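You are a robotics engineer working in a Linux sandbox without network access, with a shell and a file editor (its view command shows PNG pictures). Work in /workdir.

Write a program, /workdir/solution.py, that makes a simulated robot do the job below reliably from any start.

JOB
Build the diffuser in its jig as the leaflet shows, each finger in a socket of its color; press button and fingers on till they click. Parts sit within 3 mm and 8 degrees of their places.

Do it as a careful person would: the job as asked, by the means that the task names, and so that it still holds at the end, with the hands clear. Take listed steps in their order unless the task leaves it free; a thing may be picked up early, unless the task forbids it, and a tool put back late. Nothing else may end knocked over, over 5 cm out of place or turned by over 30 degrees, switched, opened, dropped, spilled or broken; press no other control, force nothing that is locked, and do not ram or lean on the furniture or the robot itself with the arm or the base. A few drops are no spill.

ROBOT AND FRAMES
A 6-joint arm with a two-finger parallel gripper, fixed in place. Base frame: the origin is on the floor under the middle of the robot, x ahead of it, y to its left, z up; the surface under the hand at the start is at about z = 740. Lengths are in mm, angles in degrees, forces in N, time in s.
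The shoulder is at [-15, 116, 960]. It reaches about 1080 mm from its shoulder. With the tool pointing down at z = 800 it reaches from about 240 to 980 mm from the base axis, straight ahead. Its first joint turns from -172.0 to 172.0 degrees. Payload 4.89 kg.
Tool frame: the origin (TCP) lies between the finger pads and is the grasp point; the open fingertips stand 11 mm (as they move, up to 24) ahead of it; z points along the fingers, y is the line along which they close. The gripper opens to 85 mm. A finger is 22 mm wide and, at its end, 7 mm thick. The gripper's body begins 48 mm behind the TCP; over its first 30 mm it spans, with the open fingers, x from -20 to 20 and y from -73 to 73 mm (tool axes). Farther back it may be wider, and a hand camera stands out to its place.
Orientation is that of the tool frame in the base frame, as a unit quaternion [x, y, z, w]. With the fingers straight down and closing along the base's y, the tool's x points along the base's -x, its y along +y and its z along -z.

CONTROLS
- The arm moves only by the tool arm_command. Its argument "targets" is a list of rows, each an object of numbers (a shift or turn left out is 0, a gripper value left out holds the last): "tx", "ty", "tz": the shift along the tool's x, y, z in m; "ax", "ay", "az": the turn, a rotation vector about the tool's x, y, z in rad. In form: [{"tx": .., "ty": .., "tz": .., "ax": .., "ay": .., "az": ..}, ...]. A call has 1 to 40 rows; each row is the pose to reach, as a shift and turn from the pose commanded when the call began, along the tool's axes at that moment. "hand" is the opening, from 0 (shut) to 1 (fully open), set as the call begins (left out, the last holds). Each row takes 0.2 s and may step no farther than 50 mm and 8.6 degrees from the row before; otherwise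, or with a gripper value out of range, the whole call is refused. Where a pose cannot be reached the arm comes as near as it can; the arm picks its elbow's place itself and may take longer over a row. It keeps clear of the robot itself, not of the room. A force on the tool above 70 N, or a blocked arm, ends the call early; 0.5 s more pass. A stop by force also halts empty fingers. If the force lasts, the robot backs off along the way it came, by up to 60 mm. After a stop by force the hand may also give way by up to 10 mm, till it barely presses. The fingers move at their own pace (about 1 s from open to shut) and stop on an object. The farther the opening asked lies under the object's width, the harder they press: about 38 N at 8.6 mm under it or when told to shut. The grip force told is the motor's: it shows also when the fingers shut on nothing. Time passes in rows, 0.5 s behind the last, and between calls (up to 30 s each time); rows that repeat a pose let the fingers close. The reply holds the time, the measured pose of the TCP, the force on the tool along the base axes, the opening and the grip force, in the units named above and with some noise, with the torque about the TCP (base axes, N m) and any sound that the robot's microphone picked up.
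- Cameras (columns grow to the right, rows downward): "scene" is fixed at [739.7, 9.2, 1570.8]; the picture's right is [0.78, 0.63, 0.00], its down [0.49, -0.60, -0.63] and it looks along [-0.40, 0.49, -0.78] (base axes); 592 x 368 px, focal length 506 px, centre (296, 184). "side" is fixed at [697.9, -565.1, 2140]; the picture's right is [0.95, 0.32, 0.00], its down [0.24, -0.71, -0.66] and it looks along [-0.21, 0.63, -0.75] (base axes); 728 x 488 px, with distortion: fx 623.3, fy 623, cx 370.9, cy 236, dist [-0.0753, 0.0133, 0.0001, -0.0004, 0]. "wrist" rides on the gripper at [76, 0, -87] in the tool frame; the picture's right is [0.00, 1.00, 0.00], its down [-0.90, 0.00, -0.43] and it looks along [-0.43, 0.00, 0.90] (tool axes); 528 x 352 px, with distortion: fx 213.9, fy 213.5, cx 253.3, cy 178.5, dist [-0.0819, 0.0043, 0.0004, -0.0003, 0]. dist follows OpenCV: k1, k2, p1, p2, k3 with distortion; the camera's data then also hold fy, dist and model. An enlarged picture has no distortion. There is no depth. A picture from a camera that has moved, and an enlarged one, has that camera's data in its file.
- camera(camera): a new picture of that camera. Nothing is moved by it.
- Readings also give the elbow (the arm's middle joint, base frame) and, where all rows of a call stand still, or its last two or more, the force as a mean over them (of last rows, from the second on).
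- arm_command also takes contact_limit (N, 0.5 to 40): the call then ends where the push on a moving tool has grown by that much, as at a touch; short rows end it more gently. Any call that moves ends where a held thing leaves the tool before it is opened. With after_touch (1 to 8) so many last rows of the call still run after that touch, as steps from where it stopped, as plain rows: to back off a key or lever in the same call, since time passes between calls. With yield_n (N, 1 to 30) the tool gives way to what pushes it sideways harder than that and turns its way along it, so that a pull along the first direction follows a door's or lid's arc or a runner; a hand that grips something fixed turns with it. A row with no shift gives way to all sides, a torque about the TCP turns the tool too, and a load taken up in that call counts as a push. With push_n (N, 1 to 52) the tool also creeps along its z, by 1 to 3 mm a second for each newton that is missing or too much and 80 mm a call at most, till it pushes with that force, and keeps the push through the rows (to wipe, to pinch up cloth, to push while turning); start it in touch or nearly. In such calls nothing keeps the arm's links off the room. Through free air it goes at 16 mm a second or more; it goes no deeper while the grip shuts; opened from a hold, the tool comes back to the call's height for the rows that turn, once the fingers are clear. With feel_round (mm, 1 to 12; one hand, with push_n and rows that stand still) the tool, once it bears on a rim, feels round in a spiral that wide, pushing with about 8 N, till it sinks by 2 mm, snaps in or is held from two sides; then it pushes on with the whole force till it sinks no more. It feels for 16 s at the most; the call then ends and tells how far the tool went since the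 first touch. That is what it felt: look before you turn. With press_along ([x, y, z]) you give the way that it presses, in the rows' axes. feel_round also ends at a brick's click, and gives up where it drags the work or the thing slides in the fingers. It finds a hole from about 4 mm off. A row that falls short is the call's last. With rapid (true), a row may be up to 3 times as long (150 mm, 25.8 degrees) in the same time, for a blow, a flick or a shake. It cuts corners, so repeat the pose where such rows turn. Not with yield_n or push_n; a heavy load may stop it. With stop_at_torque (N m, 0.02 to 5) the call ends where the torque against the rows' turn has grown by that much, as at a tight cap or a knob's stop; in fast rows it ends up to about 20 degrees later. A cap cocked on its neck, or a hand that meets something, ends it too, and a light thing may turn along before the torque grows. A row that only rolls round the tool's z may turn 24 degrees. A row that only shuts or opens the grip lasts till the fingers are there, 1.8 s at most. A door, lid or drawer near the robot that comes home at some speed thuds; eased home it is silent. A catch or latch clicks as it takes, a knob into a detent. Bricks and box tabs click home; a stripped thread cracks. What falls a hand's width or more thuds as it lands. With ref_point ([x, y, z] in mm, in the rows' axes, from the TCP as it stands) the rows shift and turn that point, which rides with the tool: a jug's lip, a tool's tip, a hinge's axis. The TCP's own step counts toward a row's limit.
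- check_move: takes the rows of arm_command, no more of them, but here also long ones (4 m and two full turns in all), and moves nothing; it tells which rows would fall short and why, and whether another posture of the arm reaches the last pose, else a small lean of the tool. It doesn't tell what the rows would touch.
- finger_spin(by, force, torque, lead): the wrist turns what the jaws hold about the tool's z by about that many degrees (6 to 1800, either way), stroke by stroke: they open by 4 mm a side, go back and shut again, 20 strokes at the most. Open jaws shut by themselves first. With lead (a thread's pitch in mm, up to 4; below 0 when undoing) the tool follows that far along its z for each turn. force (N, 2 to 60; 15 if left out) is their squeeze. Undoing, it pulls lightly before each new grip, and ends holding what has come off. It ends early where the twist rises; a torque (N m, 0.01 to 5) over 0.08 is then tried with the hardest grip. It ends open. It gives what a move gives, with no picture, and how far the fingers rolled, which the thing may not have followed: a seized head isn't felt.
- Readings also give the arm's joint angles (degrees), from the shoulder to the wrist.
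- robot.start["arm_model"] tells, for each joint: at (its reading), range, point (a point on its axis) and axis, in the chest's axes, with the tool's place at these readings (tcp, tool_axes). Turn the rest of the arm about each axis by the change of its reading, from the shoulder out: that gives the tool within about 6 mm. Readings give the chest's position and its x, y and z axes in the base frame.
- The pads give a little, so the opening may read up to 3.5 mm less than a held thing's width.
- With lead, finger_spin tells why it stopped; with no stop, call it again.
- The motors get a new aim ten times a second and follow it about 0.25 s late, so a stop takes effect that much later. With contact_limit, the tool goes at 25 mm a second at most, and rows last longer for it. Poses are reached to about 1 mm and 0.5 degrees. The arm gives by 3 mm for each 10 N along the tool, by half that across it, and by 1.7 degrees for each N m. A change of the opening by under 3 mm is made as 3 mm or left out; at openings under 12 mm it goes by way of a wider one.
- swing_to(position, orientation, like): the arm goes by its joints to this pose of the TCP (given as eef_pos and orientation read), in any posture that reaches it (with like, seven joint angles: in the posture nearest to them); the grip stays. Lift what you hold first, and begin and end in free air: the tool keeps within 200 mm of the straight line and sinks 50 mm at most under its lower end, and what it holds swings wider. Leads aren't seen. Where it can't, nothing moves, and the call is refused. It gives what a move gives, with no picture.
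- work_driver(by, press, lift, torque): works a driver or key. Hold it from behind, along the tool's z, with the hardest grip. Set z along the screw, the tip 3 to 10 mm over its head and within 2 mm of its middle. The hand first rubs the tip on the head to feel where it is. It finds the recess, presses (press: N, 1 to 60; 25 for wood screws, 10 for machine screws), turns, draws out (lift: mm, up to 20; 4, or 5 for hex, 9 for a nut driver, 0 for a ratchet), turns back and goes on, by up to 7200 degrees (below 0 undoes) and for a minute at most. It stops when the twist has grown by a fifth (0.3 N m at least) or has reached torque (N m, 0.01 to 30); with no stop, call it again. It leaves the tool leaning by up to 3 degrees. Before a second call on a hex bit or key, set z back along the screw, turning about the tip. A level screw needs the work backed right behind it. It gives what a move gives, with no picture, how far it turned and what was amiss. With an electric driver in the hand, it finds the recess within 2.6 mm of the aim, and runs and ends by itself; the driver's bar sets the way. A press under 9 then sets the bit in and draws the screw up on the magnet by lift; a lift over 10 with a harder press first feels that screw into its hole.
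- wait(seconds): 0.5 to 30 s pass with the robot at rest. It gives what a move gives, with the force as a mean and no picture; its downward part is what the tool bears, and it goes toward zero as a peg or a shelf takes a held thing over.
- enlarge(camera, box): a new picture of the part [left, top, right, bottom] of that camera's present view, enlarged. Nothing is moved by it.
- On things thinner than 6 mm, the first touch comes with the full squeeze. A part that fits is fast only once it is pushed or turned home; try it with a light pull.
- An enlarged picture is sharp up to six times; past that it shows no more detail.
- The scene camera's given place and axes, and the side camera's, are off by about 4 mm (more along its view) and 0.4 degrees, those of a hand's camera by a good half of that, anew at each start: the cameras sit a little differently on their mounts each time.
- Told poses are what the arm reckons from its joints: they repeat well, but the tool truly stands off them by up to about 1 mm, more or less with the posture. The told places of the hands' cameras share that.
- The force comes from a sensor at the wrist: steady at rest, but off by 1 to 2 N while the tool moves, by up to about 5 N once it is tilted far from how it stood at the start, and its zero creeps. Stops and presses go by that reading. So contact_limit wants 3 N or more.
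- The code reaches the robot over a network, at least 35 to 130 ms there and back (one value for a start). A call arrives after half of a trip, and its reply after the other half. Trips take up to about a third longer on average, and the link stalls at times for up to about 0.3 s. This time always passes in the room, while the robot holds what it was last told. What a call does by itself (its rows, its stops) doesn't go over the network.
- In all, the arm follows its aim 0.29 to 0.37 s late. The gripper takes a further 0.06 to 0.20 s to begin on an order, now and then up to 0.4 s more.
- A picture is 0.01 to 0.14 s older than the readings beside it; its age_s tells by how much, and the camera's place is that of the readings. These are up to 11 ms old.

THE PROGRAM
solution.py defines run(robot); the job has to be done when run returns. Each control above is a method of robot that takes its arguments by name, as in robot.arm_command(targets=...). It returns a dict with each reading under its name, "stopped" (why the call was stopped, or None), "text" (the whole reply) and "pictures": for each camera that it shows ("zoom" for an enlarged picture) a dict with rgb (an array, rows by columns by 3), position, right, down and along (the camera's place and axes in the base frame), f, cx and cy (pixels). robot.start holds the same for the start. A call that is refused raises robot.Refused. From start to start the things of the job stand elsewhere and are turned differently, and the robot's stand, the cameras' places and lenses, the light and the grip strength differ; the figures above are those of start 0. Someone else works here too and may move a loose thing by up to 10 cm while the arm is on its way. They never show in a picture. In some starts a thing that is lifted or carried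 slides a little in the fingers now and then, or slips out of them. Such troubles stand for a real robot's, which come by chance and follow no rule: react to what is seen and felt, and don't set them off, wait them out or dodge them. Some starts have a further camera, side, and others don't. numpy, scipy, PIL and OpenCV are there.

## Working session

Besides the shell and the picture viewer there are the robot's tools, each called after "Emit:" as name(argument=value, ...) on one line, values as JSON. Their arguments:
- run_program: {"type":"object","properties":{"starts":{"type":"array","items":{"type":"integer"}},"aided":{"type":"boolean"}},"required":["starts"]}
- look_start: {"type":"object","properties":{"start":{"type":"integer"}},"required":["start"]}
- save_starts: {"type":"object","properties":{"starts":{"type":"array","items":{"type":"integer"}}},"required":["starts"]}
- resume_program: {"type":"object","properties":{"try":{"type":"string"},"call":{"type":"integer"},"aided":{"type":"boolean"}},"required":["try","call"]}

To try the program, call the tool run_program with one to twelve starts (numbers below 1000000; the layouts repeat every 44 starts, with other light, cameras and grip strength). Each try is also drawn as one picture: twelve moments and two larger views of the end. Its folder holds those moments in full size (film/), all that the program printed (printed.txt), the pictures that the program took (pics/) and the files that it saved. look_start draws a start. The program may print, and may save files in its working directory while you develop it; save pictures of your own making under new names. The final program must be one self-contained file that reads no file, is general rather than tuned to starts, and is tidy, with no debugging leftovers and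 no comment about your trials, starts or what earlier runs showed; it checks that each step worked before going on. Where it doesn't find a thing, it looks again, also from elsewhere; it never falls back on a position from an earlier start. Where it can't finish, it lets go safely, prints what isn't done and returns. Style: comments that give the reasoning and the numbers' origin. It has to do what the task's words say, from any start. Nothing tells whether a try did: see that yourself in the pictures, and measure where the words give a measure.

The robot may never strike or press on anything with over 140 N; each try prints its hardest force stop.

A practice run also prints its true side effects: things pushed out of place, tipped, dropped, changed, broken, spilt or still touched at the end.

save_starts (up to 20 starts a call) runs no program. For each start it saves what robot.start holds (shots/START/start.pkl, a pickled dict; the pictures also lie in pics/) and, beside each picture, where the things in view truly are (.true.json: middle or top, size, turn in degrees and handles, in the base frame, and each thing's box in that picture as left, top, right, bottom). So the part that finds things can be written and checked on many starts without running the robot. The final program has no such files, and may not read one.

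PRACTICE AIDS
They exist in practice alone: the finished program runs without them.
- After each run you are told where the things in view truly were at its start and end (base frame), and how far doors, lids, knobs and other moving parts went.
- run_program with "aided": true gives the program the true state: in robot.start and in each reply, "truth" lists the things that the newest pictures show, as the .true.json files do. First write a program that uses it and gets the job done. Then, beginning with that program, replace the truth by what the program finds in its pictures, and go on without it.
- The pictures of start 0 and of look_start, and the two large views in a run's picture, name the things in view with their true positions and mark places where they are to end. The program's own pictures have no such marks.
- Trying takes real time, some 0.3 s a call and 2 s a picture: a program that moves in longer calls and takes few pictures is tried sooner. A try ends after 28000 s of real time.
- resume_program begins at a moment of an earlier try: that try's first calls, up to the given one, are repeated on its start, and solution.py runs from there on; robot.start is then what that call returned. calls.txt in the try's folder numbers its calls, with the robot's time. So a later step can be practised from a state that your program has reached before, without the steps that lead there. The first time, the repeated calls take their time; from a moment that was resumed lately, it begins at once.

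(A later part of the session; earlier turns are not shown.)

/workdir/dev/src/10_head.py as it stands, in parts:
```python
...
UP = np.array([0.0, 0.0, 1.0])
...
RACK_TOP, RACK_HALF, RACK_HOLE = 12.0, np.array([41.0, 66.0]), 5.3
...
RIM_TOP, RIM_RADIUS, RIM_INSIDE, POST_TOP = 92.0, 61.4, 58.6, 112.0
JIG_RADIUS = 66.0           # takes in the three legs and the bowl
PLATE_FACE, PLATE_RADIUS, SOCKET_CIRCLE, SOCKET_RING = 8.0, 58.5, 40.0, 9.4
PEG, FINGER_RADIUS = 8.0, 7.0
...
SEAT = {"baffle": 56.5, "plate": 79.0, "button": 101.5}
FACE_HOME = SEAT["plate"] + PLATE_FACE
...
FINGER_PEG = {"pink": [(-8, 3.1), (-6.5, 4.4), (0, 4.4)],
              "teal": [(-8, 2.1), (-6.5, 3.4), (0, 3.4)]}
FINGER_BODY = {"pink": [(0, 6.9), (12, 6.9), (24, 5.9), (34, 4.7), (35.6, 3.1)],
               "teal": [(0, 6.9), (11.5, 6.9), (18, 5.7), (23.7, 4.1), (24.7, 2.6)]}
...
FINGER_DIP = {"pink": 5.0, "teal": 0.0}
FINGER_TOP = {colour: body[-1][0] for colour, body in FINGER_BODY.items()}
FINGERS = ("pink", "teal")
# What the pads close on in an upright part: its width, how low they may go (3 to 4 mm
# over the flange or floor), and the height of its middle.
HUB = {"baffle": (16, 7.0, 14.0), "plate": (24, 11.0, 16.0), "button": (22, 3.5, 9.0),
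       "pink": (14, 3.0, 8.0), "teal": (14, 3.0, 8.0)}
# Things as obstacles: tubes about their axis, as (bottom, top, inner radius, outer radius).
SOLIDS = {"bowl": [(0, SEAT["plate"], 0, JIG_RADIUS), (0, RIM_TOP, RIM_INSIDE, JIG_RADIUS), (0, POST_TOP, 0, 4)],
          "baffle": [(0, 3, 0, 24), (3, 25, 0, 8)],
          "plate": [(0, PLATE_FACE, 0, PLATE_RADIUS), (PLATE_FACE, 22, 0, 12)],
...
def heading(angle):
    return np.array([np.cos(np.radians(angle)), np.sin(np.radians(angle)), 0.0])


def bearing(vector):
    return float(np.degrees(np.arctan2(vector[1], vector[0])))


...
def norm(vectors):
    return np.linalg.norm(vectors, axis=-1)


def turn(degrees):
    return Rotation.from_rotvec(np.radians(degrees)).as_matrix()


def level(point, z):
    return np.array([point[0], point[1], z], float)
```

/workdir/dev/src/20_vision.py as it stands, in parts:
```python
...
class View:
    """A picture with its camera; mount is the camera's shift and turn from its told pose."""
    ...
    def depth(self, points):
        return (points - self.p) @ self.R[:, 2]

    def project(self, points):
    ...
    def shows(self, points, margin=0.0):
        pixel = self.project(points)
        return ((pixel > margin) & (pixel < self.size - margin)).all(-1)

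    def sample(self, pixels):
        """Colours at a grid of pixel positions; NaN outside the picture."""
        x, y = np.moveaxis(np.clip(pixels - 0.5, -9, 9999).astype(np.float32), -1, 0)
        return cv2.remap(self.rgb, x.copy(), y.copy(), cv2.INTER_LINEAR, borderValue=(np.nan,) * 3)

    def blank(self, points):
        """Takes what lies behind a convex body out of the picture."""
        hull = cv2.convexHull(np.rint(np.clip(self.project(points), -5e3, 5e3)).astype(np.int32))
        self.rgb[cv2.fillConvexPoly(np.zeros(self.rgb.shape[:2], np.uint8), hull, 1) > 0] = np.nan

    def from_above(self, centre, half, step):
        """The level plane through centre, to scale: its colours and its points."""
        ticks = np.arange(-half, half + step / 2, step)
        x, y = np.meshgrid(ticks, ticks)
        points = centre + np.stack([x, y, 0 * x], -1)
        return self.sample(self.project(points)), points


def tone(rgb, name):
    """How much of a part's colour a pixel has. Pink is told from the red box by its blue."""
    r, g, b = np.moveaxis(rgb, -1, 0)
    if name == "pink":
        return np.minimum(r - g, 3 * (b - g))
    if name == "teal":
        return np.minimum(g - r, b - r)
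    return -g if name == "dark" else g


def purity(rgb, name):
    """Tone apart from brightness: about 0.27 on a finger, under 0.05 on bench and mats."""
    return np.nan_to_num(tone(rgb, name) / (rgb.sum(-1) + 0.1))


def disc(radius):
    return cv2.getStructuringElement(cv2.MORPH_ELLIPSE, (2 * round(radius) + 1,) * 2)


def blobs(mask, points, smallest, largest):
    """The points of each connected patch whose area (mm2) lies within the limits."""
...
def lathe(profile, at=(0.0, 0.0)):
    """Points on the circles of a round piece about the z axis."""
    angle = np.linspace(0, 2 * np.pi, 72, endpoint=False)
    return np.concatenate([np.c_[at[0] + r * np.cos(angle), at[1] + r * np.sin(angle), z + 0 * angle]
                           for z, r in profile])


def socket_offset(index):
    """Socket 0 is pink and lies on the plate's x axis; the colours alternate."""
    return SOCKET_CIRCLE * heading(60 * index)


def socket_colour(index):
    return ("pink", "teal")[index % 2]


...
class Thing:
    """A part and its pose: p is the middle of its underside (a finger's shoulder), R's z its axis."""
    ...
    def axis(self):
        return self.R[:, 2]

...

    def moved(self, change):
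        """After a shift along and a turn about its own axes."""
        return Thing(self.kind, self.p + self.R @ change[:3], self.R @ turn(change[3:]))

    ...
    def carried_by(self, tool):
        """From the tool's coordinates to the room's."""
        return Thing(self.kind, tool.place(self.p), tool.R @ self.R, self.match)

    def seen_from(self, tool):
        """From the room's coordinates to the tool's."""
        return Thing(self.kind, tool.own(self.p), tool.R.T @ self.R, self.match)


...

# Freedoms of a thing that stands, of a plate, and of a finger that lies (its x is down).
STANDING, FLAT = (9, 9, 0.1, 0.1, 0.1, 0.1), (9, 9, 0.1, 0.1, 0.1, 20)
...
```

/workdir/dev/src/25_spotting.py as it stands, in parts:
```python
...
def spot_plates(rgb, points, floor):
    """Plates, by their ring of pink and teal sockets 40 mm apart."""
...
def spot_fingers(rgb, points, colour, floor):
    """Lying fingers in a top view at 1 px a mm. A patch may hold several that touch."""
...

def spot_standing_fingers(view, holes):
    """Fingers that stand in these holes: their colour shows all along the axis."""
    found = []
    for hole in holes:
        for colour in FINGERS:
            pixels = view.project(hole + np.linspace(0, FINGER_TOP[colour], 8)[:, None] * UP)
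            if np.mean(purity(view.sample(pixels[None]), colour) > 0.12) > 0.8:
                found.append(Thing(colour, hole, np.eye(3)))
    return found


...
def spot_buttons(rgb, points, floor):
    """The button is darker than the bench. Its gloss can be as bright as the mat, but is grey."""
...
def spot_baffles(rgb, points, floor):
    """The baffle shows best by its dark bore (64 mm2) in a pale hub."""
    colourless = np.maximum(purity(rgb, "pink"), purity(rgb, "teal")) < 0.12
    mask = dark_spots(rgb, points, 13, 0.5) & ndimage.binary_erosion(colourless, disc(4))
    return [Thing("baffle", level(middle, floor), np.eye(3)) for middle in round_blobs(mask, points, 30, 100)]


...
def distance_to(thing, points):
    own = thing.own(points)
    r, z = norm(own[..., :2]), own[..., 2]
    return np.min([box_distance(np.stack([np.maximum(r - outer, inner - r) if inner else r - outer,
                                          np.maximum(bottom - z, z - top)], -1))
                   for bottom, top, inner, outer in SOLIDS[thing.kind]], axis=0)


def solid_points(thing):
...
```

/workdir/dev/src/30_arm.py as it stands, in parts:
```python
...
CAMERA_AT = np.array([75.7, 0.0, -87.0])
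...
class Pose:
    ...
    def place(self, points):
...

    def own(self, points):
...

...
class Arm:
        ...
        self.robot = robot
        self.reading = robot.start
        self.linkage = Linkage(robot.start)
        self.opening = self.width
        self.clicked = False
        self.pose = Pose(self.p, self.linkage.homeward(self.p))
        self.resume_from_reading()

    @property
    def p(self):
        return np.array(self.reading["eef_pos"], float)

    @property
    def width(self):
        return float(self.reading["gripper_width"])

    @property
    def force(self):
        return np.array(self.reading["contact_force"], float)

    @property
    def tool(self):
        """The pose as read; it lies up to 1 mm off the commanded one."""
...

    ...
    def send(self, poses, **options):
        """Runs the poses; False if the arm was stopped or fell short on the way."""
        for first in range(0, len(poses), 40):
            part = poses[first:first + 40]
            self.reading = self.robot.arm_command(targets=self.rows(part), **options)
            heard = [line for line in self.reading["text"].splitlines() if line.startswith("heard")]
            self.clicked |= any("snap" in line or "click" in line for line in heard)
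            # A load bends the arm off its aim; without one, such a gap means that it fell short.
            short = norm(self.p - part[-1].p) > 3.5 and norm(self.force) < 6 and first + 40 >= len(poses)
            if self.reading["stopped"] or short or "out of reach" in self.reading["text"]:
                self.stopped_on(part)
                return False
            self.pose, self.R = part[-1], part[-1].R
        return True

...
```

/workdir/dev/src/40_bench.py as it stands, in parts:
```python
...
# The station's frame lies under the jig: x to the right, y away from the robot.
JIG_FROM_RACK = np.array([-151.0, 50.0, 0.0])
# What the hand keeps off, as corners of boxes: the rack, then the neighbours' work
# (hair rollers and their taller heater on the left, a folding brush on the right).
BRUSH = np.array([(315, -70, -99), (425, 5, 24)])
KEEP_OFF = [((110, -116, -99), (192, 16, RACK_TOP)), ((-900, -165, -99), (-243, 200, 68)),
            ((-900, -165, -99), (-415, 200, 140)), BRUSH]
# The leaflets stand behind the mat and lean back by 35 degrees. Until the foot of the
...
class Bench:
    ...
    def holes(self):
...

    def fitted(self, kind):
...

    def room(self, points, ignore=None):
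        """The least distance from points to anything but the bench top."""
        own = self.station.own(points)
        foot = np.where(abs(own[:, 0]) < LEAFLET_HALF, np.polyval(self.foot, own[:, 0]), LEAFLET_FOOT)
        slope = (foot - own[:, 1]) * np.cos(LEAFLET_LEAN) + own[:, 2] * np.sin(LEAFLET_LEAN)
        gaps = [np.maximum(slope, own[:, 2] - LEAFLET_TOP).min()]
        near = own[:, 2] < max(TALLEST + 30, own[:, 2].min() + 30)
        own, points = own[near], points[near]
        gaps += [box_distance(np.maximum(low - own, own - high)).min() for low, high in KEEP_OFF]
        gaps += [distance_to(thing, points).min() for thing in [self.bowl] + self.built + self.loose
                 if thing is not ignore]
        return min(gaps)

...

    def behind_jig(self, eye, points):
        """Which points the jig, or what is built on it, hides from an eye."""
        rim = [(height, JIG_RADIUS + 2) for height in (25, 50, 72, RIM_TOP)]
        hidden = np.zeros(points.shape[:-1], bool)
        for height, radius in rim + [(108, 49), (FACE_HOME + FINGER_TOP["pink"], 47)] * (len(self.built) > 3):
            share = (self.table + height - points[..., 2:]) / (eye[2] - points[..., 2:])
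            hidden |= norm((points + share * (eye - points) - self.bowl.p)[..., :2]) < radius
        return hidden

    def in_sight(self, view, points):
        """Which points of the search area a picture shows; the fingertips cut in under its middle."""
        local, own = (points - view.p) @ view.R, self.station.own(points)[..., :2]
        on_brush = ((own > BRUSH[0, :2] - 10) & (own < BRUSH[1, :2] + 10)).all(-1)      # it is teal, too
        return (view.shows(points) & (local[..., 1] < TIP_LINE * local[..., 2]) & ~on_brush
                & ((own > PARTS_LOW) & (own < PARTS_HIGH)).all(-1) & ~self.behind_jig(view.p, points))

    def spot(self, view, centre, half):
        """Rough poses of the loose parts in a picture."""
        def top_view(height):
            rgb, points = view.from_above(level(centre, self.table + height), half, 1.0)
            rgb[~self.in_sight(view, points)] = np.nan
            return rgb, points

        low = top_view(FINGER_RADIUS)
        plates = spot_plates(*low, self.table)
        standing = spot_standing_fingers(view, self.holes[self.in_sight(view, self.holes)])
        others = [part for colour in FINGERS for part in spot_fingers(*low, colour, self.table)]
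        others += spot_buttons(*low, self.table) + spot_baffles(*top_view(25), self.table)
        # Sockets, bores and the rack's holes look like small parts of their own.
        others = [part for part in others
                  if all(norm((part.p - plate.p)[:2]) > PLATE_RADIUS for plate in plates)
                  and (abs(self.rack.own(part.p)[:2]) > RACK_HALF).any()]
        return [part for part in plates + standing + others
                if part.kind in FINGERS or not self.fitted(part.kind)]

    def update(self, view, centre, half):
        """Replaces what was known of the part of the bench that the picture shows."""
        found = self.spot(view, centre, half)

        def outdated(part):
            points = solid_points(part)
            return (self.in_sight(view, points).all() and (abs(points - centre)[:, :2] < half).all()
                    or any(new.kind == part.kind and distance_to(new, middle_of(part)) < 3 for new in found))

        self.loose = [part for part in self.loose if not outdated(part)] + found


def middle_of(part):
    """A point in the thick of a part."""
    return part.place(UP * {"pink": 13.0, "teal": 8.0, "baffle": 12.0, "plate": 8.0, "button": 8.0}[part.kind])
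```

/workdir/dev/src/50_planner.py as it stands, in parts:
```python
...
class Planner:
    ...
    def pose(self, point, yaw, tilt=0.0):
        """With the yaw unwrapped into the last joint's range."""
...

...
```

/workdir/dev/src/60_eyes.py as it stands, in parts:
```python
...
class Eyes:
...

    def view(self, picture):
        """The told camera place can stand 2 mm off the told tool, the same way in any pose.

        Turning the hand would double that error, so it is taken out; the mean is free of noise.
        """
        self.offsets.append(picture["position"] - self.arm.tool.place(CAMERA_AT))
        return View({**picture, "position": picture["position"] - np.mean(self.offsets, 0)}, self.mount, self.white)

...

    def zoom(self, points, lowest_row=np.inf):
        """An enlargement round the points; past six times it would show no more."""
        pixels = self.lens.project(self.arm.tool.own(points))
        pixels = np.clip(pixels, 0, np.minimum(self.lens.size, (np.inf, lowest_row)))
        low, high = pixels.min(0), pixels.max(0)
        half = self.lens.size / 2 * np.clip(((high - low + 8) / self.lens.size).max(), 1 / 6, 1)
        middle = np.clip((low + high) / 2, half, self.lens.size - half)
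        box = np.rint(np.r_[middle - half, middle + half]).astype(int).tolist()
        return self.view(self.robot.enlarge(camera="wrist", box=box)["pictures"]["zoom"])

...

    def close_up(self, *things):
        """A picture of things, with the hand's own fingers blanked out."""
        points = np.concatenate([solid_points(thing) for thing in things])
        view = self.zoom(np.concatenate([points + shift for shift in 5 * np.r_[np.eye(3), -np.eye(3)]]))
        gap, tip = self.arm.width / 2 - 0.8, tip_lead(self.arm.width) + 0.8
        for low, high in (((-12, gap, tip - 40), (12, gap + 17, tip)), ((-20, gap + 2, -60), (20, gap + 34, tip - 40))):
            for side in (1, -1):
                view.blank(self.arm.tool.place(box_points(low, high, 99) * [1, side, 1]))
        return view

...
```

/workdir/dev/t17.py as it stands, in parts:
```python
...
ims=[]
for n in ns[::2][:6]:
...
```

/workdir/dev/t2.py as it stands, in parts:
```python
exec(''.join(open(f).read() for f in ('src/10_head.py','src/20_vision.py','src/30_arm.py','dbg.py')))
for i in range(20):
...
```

View /workdir/dev/m.png

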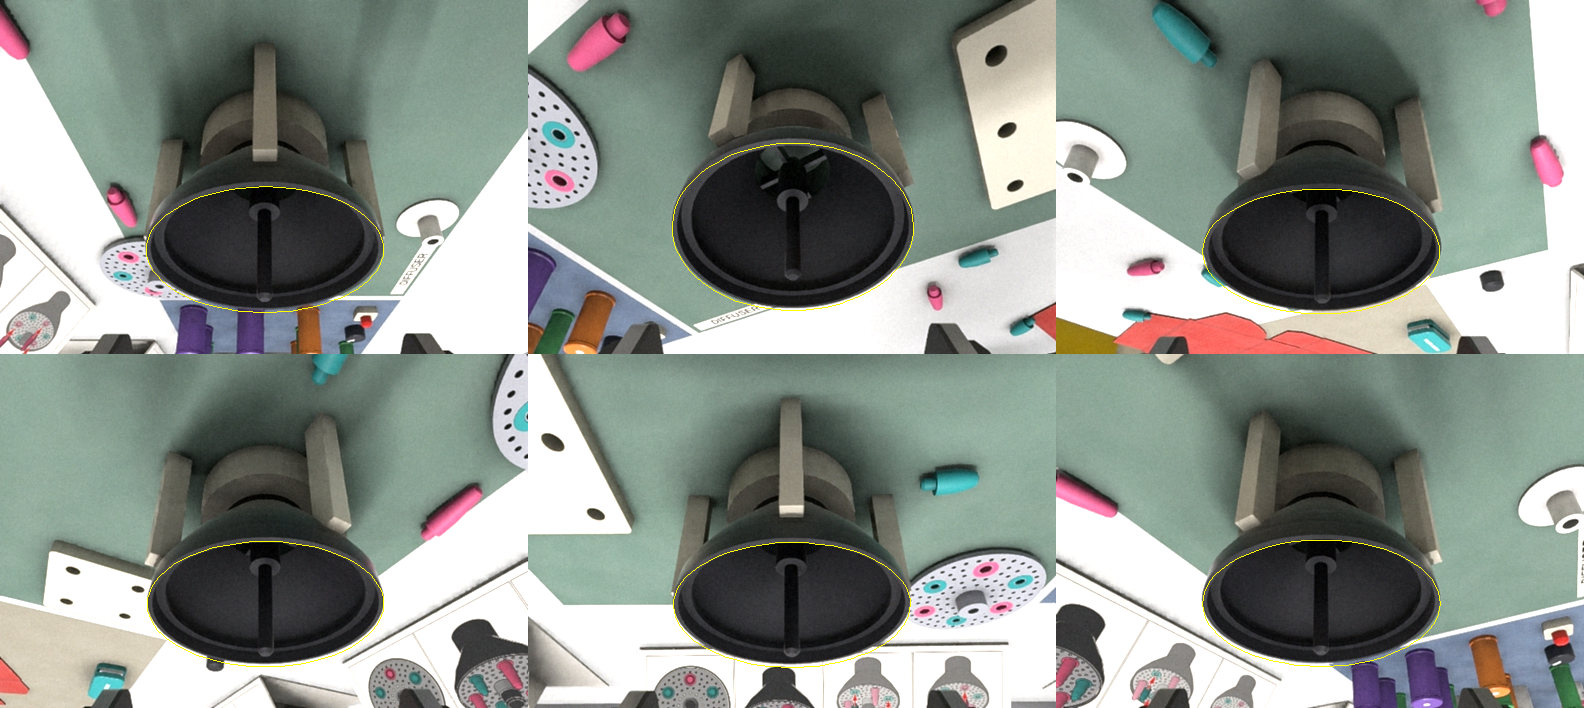

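```bash
cd /workdir/dev; python3 t17.py "[(0,38),(22,38),(80,61.4),(62,52),(45,38)]" "[0,90,180,270]" "[((48,-6,0),(67,6,68))]"
```

```text
(no output)
```

View /workdir/dev/m.png

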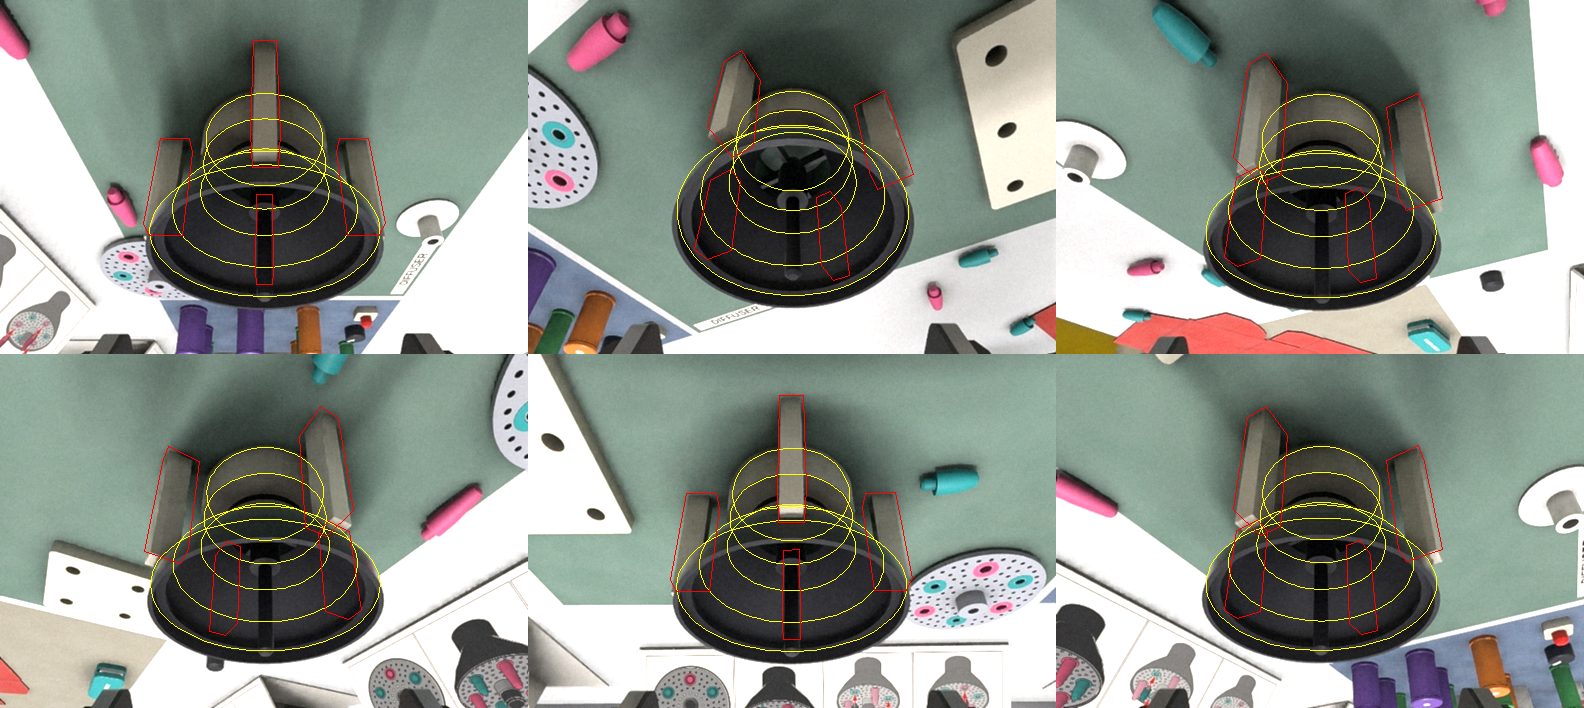

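```bash
cd /workdir/dev; cp -r src src_v1; python3 - <<'E'
def sub(f,a,b):
    s=open(f).read(); assert s.count(a)==1,(f,a,s.count(a)); open(f,'w').write(s.replace(a,b))
def between(f,a,b,new):
    s=open(f).read(); i=s.index(a); j=s.index(b,i) if b else len(s); open(f,'w').write(s[:i]+new+s[j:])

# ---- head
f='src/10_head.py'
sub(f,"JIG_RADIUS = 66.0           # takes in the three legs and the bowl\n","")
sub(f,'''FINGERS = ("pink", "teal")
''','''FINGERS = ("pink", "teal")
# Height of the middle of each part, peg included.
MIDDLE = {"baffle": 12.5, "plate": 11.0, "button": 8.7, **{c: (FINGER_TOP[c] - PEG) / 2 for c in FINGERS}}
''')
sub(f,'''SOLIDS = {"bowl": [(0, SEAT["plate"], 0, JIG_RADIUS), (0, RIM_TOP, RIM_INSIDE, JIG_RADIUS), (0, POST_TOP, 0, 4)],
''','''# The bowl is a cone on a collar, so it overhangs the bench.
SOLIDS = {"bowl": [(0, 45, 0, 41), (45, 55, 0, 49), (55, 65, 0, 56), (65, SEAT["plate"], 0, RIM_RADIUS),
                   (65, RIM_TOP, RIM_INSIDE, RIM_RADIUS), (0, POST_TOP, 0, 4)],
''')

# ---- vision
f='src/20_vision.py'
sub(f,'''    def from_above(self''','''    def without(self, bodies, rim=2.0):
        """A copy with these bodies (their points) and a rim round them taken out."""
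        view = copy.deepcopy(self)
        for points in bodies:
            view.blank(swollen(points, rim))
        return view

    def from_above(self''')
sub(f,'''def tone(rgb, name):''','''def swollen(points, rim):
    return np.concatenate([points + shift for shift in rim * np.r_[np.eye(3), -np.eye(3)]])


def tone(rgb, name):''')
sub(f,'''    def moved(self, change):''','''    @property
    def middle(self):
        return self.place(MIDDLE[self.kind] * UP)

    def moved(self, change):''')
between(f,'# Freedoms of a thing that stands',None,'''# Freedoms of a thing that stands, of a plate, of a finger that lies (its x is down), and of anything.
STANDING, FLAT = (9, 9, 0.1, 0.1, 0.1, 0.1), (9, 9, 0.1, 0.1, 0.1, 20)
LYING, FREE = (0.1, 9, 9, 30, 0.2, 0.1), (9, 9, 9, 30, 30, 5)


def resting_freedom(part):
    return FLAT if part.kind == "plate" else STANDING if part.upright else LYING


def lying_finger(colour, shoulder, angle, floor):
    """A finger at rest on a floor, its tip toward angle."""
    dip = FINGER_DIP[colour]
    rise = FINGER_RADIUS * np.cos(np.radians(dip)) + FINGER_BODY[colour][1][0] * np.sin(np.radians(dip))
    return Thing(colour, level(shoulder, floor + rise), turn(angle * UP) @ turn([0, 90 + dip, 0]))


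def floor_under(finger):
    """The floor that a finger would lie flat on."""
    return finger.p[2] - lying_finger(finger.kind, finger.p, 0, 0.0).p[2]


def finger_along(colour, middle, axis):
    R = turn(bearing(axis) * UP) @ turn([0, np.degrees(np.arccos(np.clip(axis[2], -1, 1))), 0])
    return Thing(colour, middle - MIDDLE[colour] * R[:, 2], R)


def end_for_end(finger):
    """The other way in which a lying finger's patch of colour can be read."""
    shoulder = finger.place(2 * MIDDLE[finger.kind] * UP)
    return lying_finger(finger.kind, shoulder, bearing(-finger.axis), floor_under(finger))


def fingers_from_silhouettes(views, rough):
    """Likely poses of a finger that may stand, lie or lean any way, from views of two sides."""
    colour, masks, patches = rough.kind, [], []
    for view in views:
        mask = ndimage.binary_opening(purity(view.rgb, colour) > 0.12, disc(2))
        if not mask.any():
            return []
        labels, _ = ndimage.label(mask)
        pixels = np.argwhere(mask)[:, ::-1] + 0.5
        # The patch with the most colour within a finger's length of where it is expected.
        reach = 25 * view.focal[0] / view.depth(rough.middle)
        weights = np.exp(-(norm(pixels - view.project(rough.middle)) / reach) ** 2)
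        pixels = pixels[labels[mask] == np.bincount(labels[mask], weights).argmax()]
        patches.append(pixels[::len(pixels) // 200 + 1])
    middle = least_squares(lambda p: np.concatenate([view.project(p) - patch.mean(0) for view, patch in zip(views, patches)]),
                           rough.middle).x
    # The finger is a row of balls here. They should cover the patches, and lie on them.
    heights = np.linspace(-PEG + 3, FINGER_TOP[colour] - 3, 10)
    radii = np.interp(heights, *np.transpose(FINGER_PEG[colour] + FINGER_BODY[colour]))
    random = np.random.default_rng(0)
    axes, middles = random.normal(size=(600, 3)), middle + random.normal(0, 2, (600, 3))
    for spread in (0.3, 0.15, 0.08, 0.0):
        axes /= norm(axes)[:, None]
        balls = middles[:, None] + (heights - MIDDLE[colour])[:, None] * axes[:, None]
        scores = 0
        for view, patch in zip(views, patches):
            centres, scale = view.project(balls), view.focal[0] / view.depth(middle)
            gaps = norm(centres[:, :, None] - patch) / scale
            colours = view.sample(centres)
            scores += (gaps < radii[:, None] + 0.5).any(1).mean(1)
            scores += np.where(np.isfinite(colours[..., 0]), purity(colours, colour) > 0.12, 0.7).mean(1)
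        best = np.repeat(np.argsort(-scores)[:20], 30)
        axes = axes[best] + random.normal(0, spread, (600, 3))
        middles = middles[best] + random.normal(0, 12 * spread, (600, 3))
    return [finger_along(colour, middles[k], way * axes[k]) for k in (0, 150, 300) for way in (1, -1)]
''')
sub(f,"    colour, masks, patches = rough.kind, [], []","    colour, patches = rough.kind, []")

# ---- spotting
f='src/25_spotting.py'
sub(f,'''def spot_standing_fingers(''','''def spot_strays(rgb, points, floor, smallest):
    """Patches of a finger's colour of any shape; each is taken for a finger on its peg for now."""
    return [Thing(colour, level(patch.mean(0), floor + PEG), np.eye(3)) for colour in FINGERS
            for patch in blobs(ndimage.binary_opening(purity(rgb, colour) > 0.12, disc(2)), points, smallest, 1200)]


def socket_filled(view, socket):
    """An empty socket has a dark mouth in its coloured ring; a finger covers it."""
    mouth, ring = (np.median(tone(view.sample(view.project(socket.place(lathe([(0, radius)])))[None]), socket.kind))
                   for radius in (1.0, SOCKET_RING - 1))
    return bool(mouth > 0.4 * ring)


def spot_standing_fingers(''')

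# ---- bench
f='src/40_bench.py'
sub(f,"JIG_FROM_RACK = np.array([-151.0, 50.0, 0.0])","JIG_FROM_RACK = np.array([-150.0, 50.0, 0.0])\nLEGS, LEG_TOP = np.array([59 * heading(angle) for angle in (0, 90, 180, 270)]), 74.0")
sub(f,'''as corners of boxes: the rack, then the neighbours' work
# (hair rollers and their taller heater on the left, a folding brush on the right).''','''as corners of boxes: the rack, the neighbours' work (hair rollers
# and their taller heater on the left, a folding brush on the right), and the jig's legs.''')
sub(f,'''KEEP_OFF = [((110, -116, -99), (192, 16, RACK_TOP)), ((-900, -165, -99), (-243, 200, 68)),
            ((-900, -165, -99), (-415, 200, 140)), BRUSH]''','''KEEP_OFF = [((109, -116, -99), (191, 16, RACK_TOP)), ((-900, -165, -99), (-243, 200, 68)),
            ((-900, -165, -99), (-415, 200, 140)), BRUSH,
            *((leg - (7, 7, 99), leg + (7, 7, LEG_TOP)) for leg in LEGS)]''')
sub(f,'''    def room(self''','''    def known(self, kind):
        return [part for part in self.loose if part.kind == kind]

    def missing(self, kind):
        """How many parts of a kind are still to be fitted."""
        return (3 if kind in FINGERS else 1) - len(self.fitted(kind))

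    def socket(self, index):
        """The place of a finger that is home."""
        plate = self.fitted("plate")[0]
        return Thing(socket_colour(index), plate.place(socket_offset(index) + PLATE_FACE * UP), plate.R)

    def open_sockets(self, colour):
        sockets = [self.socket(index) for index in range(6) if socket_colour(index) == colour]
        return [socket for socket in sockets if all(norm(finger.p - socket.p) > 15 for finger in self.fitted(colour))]

    def on_jig(self, point):
        return norm((point - self.bowl.p)[:2]) < RIM_RADIUS and point[2] > self.table + SEAT["baffle"]

    def floor_at(self, point):
        """The height of what a thing there rests on: face plate, rack or bench."""
        on_rack = (abs(self.rack.own(point)[:2]) < RACK_HALF).all()
        return self.table + (FACE_HOME if self.on_jig(point) else RACK_TOP * on_rack)

    def room(self''')
between(f,'    def behind_jig','    def in_sight','''    def behind_jig(self, eye, points):
        """Which points the jig, or what is built on it, hides from an eye. It is taken in slices."""
        slices = [(self.bowl.p, height, radius) for height, radius in
                  ((10, 42), (28, 42), (48, 44), (62, 55), (78, 63), (RIM_TOP, 63))]
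        slices += [(leg, height, 9) for leg in self.station.place(LEGS) for height in (12, 30, 48, 66)]
        slices += [(self.bowl.p, height, 49) for height in (105, 123)] * (len(self.built) > 3)
        start = points @ [1, 1j, 0]
        drift = (eye @ [1, 1j, 0] - start) / (eye[2] - points[..., 2])
        return np.any([abs(start + drift * (self.table + height - points[..., 2]) - centre @ [1, 1j, 0]) < radius
                       for centre, height, radius in slices], axis=0)

''')
between(f,'    def spot(self',None,'''    def spot(self, view, centre, half):
        """Rough poses of the loose parts in a picture, and of the fingers' colours that are left over."""
        def top_view(height, explained):
            rgb, points = view.without(map(solid_points, explained)).from_above(level(centre, self.table + height), half, 1.0)
            rgb[~self.in_sight(view, points)] = np.nan
            return rgb, points

        found = spot_standing_fingers(view, self.holes[self.in_sight(view, self.holes)])
        if self.missing("plate"):
            found += spot_plates(*top_view(FINGER_RADIUS, []), self.table)
        low = top_view(FINGER_RADIUS, found)
        others = [part for colour in FINGERS for part in spot_fingers(*low, colour, self.table)]
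        if self.missing("button"):
            others += spot_buttons(*low, self.table)
        if self.missing("baffle"):      # the rack's holes look like its bore
            others += [part for part in spot_baffles(*top_view(25, found), self.table)
                       if norm((self.holes - part.p)[:, :2]).min() > 12]
        # A loose plate that is only partly in the picture would pass for strays.
        strays = [] if self.missing("plate") else spot_strays(*top_view(FINGER_RADIUS, found + others), self.table, 70)
        for part in others + strays:
            part.p[2] += self.floor_at(part.middle) - self.table
        return found + others, strays

    def update(self, view, centre, half):
        """Replaces what was known of the part of the bench that the picture shows."""
        found, strays = self.spot(view, centre, half)

        def outdated(part):
            points = solid_points(part)
            return (self.in_sight(view, points).all() and (abs(points - centre)[:, :2] < half).all()
                    or any(new.kind == part.kind and distance_to(new, part.middle) < 3 for new in found))

        self.loose = [part for part in self.loose if not outdated(part)] + found
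        self.loose += [stray for stray in strays
                       if all(distance_to(part, stray.p) > 10 for part in self.known(stray.kind))]

    def colours_on_plate(self):
        """The points of each socket ring and fitted finger."""
        return ([self.socket(index).place(lathe([(0, SOCKET_RING)])) for index in range(6)]
                + [solid_points(finger) for colour in FINGERS for finger in self.fitted(colour)])

    def update_plate(self, view, plate):
        """Takes over the fitted plate's new pose, and what lies or stands on it that should not."""
        before = copy.copy(self.fitted("plate")[0])
        for part in self.built[1:]:     # the baffle lies free under it
            moved = part.seen_from(before).carried_by(plate)
            part.p, part.R = moved.p, moved.R
        face = plate.place(PLATE_FACE * UP)
        rgb, points = view.without(self.colours_on_plate()).from_above(face + FINGER_RADIUS * UP, RIM_RADIUS, 1.0)
        rgb[norm((points - face)[..., :2]) > RIM_RADIUS - 2] = np.nan
        strays = spot_strays(rgb, points, face[2], 40)
        strays += [socket for colour in FINGERS for socket in self.open_sockets(colour) if socket_filled(view, socket)]
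        if self.missing("button"):
            strays += [part for part in spot_buttons(rgb, points, face[2]) if norm(part.p - face) > 20]
        self.loose = [part for part in self.loose if not self.on_jig(part.middle)]
        for stray in strays:            # rings can cut a finger's patch in two
            if all(norm(stray.p - part.p) > 30 for part in self.known(stray.kind)):
                self.loose.append(stray)
''')

# ---- arm
f='src/30_arm.py'
sub(f,'''            # A load bends the arm off its aim; without one, such a gap means that it fell short.
            short = norm(self.p - part[-1].p) > 3.5 and''','''            # A load bends the arm off its aim; without one, such a gap means that it fell short.
            short = norm(self.p - part[-1].p) > 8 and''')

# ---- eyes
f='src/60_eyes.py'
between(f,'    def view(self','    def zoom','''    def view(self, reply):
        """The told camera place can stand 2 mm off the told tool, the same way in any pose.

        Turning the hand would double that error, so it is taken out; the mean is free of noise.
        """
        self.arm.reading = {**self.arm.reading, **reply}
        picture, = reply["pictures"].values()
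        self.offsets.append(picture["position"] - self.arm.tool.place(CAMERA_AT))
        return View({**picture, "position": picture["position"] - np.mean(self.offsets, 0)}, self.mount, self.white)

    def whole(self):
        return self.view(self.robot.camera(camera="wrist"))

''')
sub(f,'self.view(self.robot.enlarge(camera="wrist", box=box)["pictures"]["zoom"])','self.view(self.robot.enlarge(camera="wrist", box=box))')
sub(f,'''    def close_up(self, *things):
        """A picture of things, with the hand's own fingers blanked out."""
        points = np.concatenate([solid_points(thing) for thing in things])
        view = self.zoom(np.concatenate([points + shift for shift in 5 * np.r_[np.eye(3), -np.eye(3)]]))
''','''    def close_up(self, thing, rim=5.0):
        """A picture of a thing, with the hand's own fingers blanked out."""
        view = self.zoom(swollen(solid_points(thing), rim))
''')
E
```

```text
(no output)
```

```bash
cd /workdir/dev; ls -la . src src_v1; wc -l src/*.py; cat mk.sh; cat src/10_head.py
```

```text
.:
total 9168
drwxr-xr-x 4 agent agent    4096 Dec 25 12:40 .
drwxr-xr-x 7 agent agent    4096 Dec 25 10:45 ..
-rw-r--r-- 1 agent agent   12654 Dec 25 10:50 al.pkl
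-rw-r--r-- 1 agent agent    4136 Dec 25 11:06 base.py
-rw-r--r-- 1 agent agent    1077 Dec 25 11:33 dbg.py
-rw-r--r-- 1 agent agent    1404 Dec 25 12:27 drops.py
-rw-r--r-- 1 agent agent    1446 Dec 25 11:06 e1.py
-rw-r--r-- 1 agent agent    4814 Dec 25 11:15 e2.py
-rw-r--r-- 1 agent agent     626 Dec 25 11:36 e3.py
-rw-r--r-- 1 agent agent     176 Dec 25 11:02 fix7.npy
-rw-r--r-- 1 agent agent    1162 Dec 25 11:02 g1.py
-rw-r--r-- 1 agent agent    2354 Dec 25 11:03 g2.py
-rw-r--r-- 1 agent agent    1772 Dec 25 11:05 g3.py
-rwxr-xr-x 1 agent agent     171 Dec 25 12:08 lg
-rw-r--r-- 1 agent agent    2619 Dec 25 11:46 load.py
-rw-r--r-- 1 agent agent 1602995 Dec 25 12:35 m.png
-rw-r--r-- 1 agent agent 4312027 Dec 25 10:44 m1.png
-rw-r--r-- 1 agent agent 3269182 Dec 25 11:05 m2.png
-rwxr-xr-x 1 agent agent     192 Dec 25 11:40 mk.sh
-rw-r--r-- 1 agent agent     453 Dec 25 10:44 mont.py
drwxr-xr-x 2 agent agent    4096 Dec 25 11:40 src
drwxr-xr-x 2 agent agent    4096 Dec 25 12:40 src_v1
-rw-r--r-- 1 agent agent    1310 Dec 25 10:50 stats.py
-rw-r--r-- 1 agent agent    1719 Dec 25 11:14 t1.py
-rw-r--r-- 1 agent agent     948 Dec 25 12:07 t10.py
-rw-r--r-- 1 agent agent    1663 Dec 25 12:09 t11.py
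-rw-r--r-- 1 agent agent     821 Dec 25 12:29 t12.py
-rw-r--r-- 1 agent agent    1293 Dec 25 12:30 t13.py
-rw-r--r-- 1 agent agent     796 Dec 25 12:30 t14.py
-rw-r--r-- 1 agent agent     709 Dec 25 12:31 t15.py
-rw-r--r-- 1 agent agent     820 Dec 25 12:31 t16.py
-rw-r--r-- 1 agent agent     782 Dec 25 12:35 t17.py
-rw-r--r-- 1 agent agent     792 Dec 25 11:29 t2.py
-rw-r--r-- 1 agent agent     457 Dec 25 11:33 t3.py
-rw-r--r-- 1 agent agent     982 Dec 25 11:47 t4.py
-rw-r--r-- 1 agent agent     611 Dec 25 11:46 t5.py
-rw-r--r-- 1 agent agent     679 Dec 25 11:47 t6.py
-rw-r--r-- 1 agent agent     768 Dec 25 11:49 t7.py
-rw-r--r-- 1 agent agent     560 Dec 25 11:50 t8.py
-rw-r--r-- 1 agent agent    1573 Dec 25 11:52 t9.py
-rw-r--r-- 1 agent agent     425 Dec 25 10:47 tile.py
-rw-r--r-- 1 agent agent    2872 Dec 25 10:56 vis.py
-rw-r--r-- 1 agent agent    4274 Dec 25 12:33 wrap.py
-rw-r--r-- 1 agent agent    4876 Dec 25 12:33 x1.py

src:
total 104
drwxr-xr-x 2 agent agent  4096 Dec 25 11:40 .
drwxr-xr-x 4 agent agent  4096 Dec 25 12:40 ..
-rw-r--r-- 1 agent agent  4048 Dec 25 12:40 10_head.py
-rw-r--r-- 1 agent agent 14687 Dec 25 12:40 20_vision.py
-rw-r--r-- 1 agent agent  7741 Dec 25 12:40 25_spotting.py
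-rw-r--r-- 1 agent agent  9290 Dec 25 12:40 30_arm.py
-rw-r--r-- 1 agent agent  9497 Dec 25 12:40 40_bench.py
-rw-r--r-- 1 agent agent  9719 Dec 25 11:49 50_planner.py
-rw-r--r-- 1 agent agent  4412 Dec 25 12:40 60_eyes.py
-rw-r--r-- 1 agent agent 11733 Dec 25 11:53 70_worker.py
-rw-r--r-- 1 agent agent 11264 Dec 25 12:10 80_job.py

src_v1:
total 96
drwxr-xr-x 2 agent agent  4096 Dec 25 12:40 .
drwxr-xr-x 4 agent agent  4096 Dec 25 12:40 ..
-rw-r--r-- 1 agent agent  3825 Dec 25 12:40 10_head.py
-rw-r--r-- 1 agent agent 11264 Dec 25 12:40 20_vision.py
-rw-r--r-- 1 agent agent  7051 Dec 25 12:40 25_spotting.py
-rw-r--r-- 1 agent agent  9292 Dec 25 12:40 30_arm.py
-rw-r--r-- 1 agent agent  6175 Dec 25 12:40 40_bench.py
-rw-r--r-- 1 agent agent  9719 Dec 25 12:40 50_planner.py
-rw-r--r-- 1 agent agent  4464 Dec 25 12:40 60_eyes.py
-rw-r--r-- 1 agent agent 11733 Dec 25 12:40 70_worker.py
-rw-r--r-- 1 agent agent 11264 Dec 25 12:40 80_job.py
   96 src/10_head.py
  323 src/20_vision.py
  144 src/25_spotting.py
  209 src/30_arm.py
  166 src/40_bench.py
  187 src/50_planner.py
   85 src/60_eyes.py
  242 src/70_worker.py
  248 src/80_job.py
 1700 total
#!/bin/sh
cd /workdir/dev; cat src/*.py $1 > ../solution.py; cd /tmp; python3 -m pyflakes /workdir/solution.py 2>/dev/null | head; python3 -c "exec(open('/workdir/solution.py').read())"; date
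"""Builds the hair-dryer diffuser in its jig.

The leaflet's order is: bowl (it stands in the jig), air baffle over the post,
face plate, centre button, three long pink fingers, three short teal fingers.

The hand's camera does the measuring; it is first calibrated on the six holes
of the finger rack. Fingers lie on the bench but go in upright, so each one is
taken with a leaning hand, swung upright, stood in the rack, and taken again
from above for a straight push into its socket.

Lengths are in mm, angles in degrees, forces in N. Sizes of parts and of the
station were measured in calibrated close-ups; sizes of the hand come from its
description and from photographs of it.
"""
import copy
import itertools
from dataclasses import dataclass
from functools import cached_property, lru_cache

import cv2
import numpy as np
from scipy import ndimage
from scipy.optimize import least_squares
from scipy.spatial.transform import Rotation

UP = np.array([0.0, 0.0, 1.0])
NOMINAL_TABLE = 740.0       # from the task; refined by the calibration

# Heights are over the bench top.
RACK_TOP, RACK_HALF, RACK_HOLE = 12.0, np.array([41.0, 66.0]), 5.3
RACK_HOLES = np.array([(x, y, RACK_TOP) for y in (-50, 0, 50) for x in (25, -25)])
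RIM_TOP, RIM_RADIUS, RIM_INSIDE, POST_TOP = 92.0, 61.4, 58.6, 112.0
PLATE_FACE, PLATE_RADIUS, SOCKET_CIRCLE, SOCKET_RING = 8.0, 58.5, 40.0, 9.4
PEG, FINGER_RADIUS = 8.0, 7.0
# Height of each part's underside when it is home.
SEAT = {"baffle": 56.5, "plate": 79.0, "button": 101.5}
FACE_HOME = SEAT["plate"] + PLATE_FACE

# Outlines as (height, radius). A finger's heights count from its shoulder.
FINGER_PEG = {"pink": [(-8, 3.1), (-6.5, 4.4), (0, 4.4)],
              "teal": [(-8, 2.1), (-6.5, 3.4), (0, 3.4)]}
FINGER_BODY = {"pink": [(0, 6.9), (12, 6.9), (24, 5.9), (34, 4.7), (35.6, 3.1)],
               "teal": [(0, 6.9), (11.5, 6.9), (18, 5.7), (23.7, 4.1), (24.7, 2.6)]}
BUTTON_BODY = [(0, 10.8), (13.5, 11), (16.3, 9), (17.4, 0.5)]
# The long finger rests on its taper, tip down; the short one lies level.
FINGER_DIP = {"pink": 5.0, "teal": 0.0}
FINGER_TOP = {colour: body[-1][0] for colour, body in FINGER_BODY.items()}
FINGERS = ("pink", "teal")
# Height of the middle of each part, peg included.
MIDDLE = {"baffle": 12.5, "plate": 11.0, "button": 8.7, **{c: (FINGER_TOP[c] - PEG) / 2 for c in FINGERS}}
# What the pads close on in an upright part: its width, how low they may go (3 to 4 mm
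# over the flange or floor), and the height of its middle.
HUB = {"baffle": (16, 7.0, 14.0), "plate": (24, 11.0, 16.0), "button": (22, 3.5, 9.0),
       "pink": (14, 3.0, 8.0), "teal": (14, 3.0, 8.0)}
# Things as obstacles: tubes about their axis, as (bottom, top, inner radius, outer radius).
# The bowl is a cone on a collar, so it overhangs the bench.
SOLIDS = {"bowl": [(0, 45, 0, 41), (45, 55, 0, 49), (55, 65, 0, 56), (65, SEAT["plate"], 0, RIM_RADIUS),
                   (65, RIM_TOP, RIM_INSIDE, RIM_RADIUS), (0, POST_TOP, 0, 4)],
          "baffle": [(0, 3, 0, 24), (3, 25, 0, 8)],
          "plate": [(0, PLATE_FACE, 0, PLATE_RADIUS), (PLATE_FACE, 22, 0, 12)],
          "button": [(0, 17.4, 0, 11)],
          **{c: [(-PEG, 0, 0, FINGER_PEG[c][-1][1]), (0, FINGER_TOP[c], 0, FINGER_RADIUS)] for c in FINGERS}}
NAMES = {"baffle": "air baffle", "plate": "face plate", "button": "centre button",
         "pink": "long finger", "teal": "short finger"}


class Setback(Exception):
    """A step did not work out; it may be tried again."""


class GiveUp(Exception):
    """The job cannot be finished."""


def heading(angle):
    return np.array([np.cos(np.radians(angle)), np.sin(np.radians(angle)), 0.0])


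def bearing(vector):
    return float(np.degrees(np.arctan2(vector[1], vector[0])))


def wrap(angle, period=360.0):
    return (angle + period / 2) % period - period / 2


def norm(vectors):
    return np.linalg.norm(vectors, axis=-1)


def turn(degrees):
    return Rotation.from_rotvec(np.radians(degrees)).as_matrix()


def level(point, z):
    return np.array([point[0], point[1], z], float)
```

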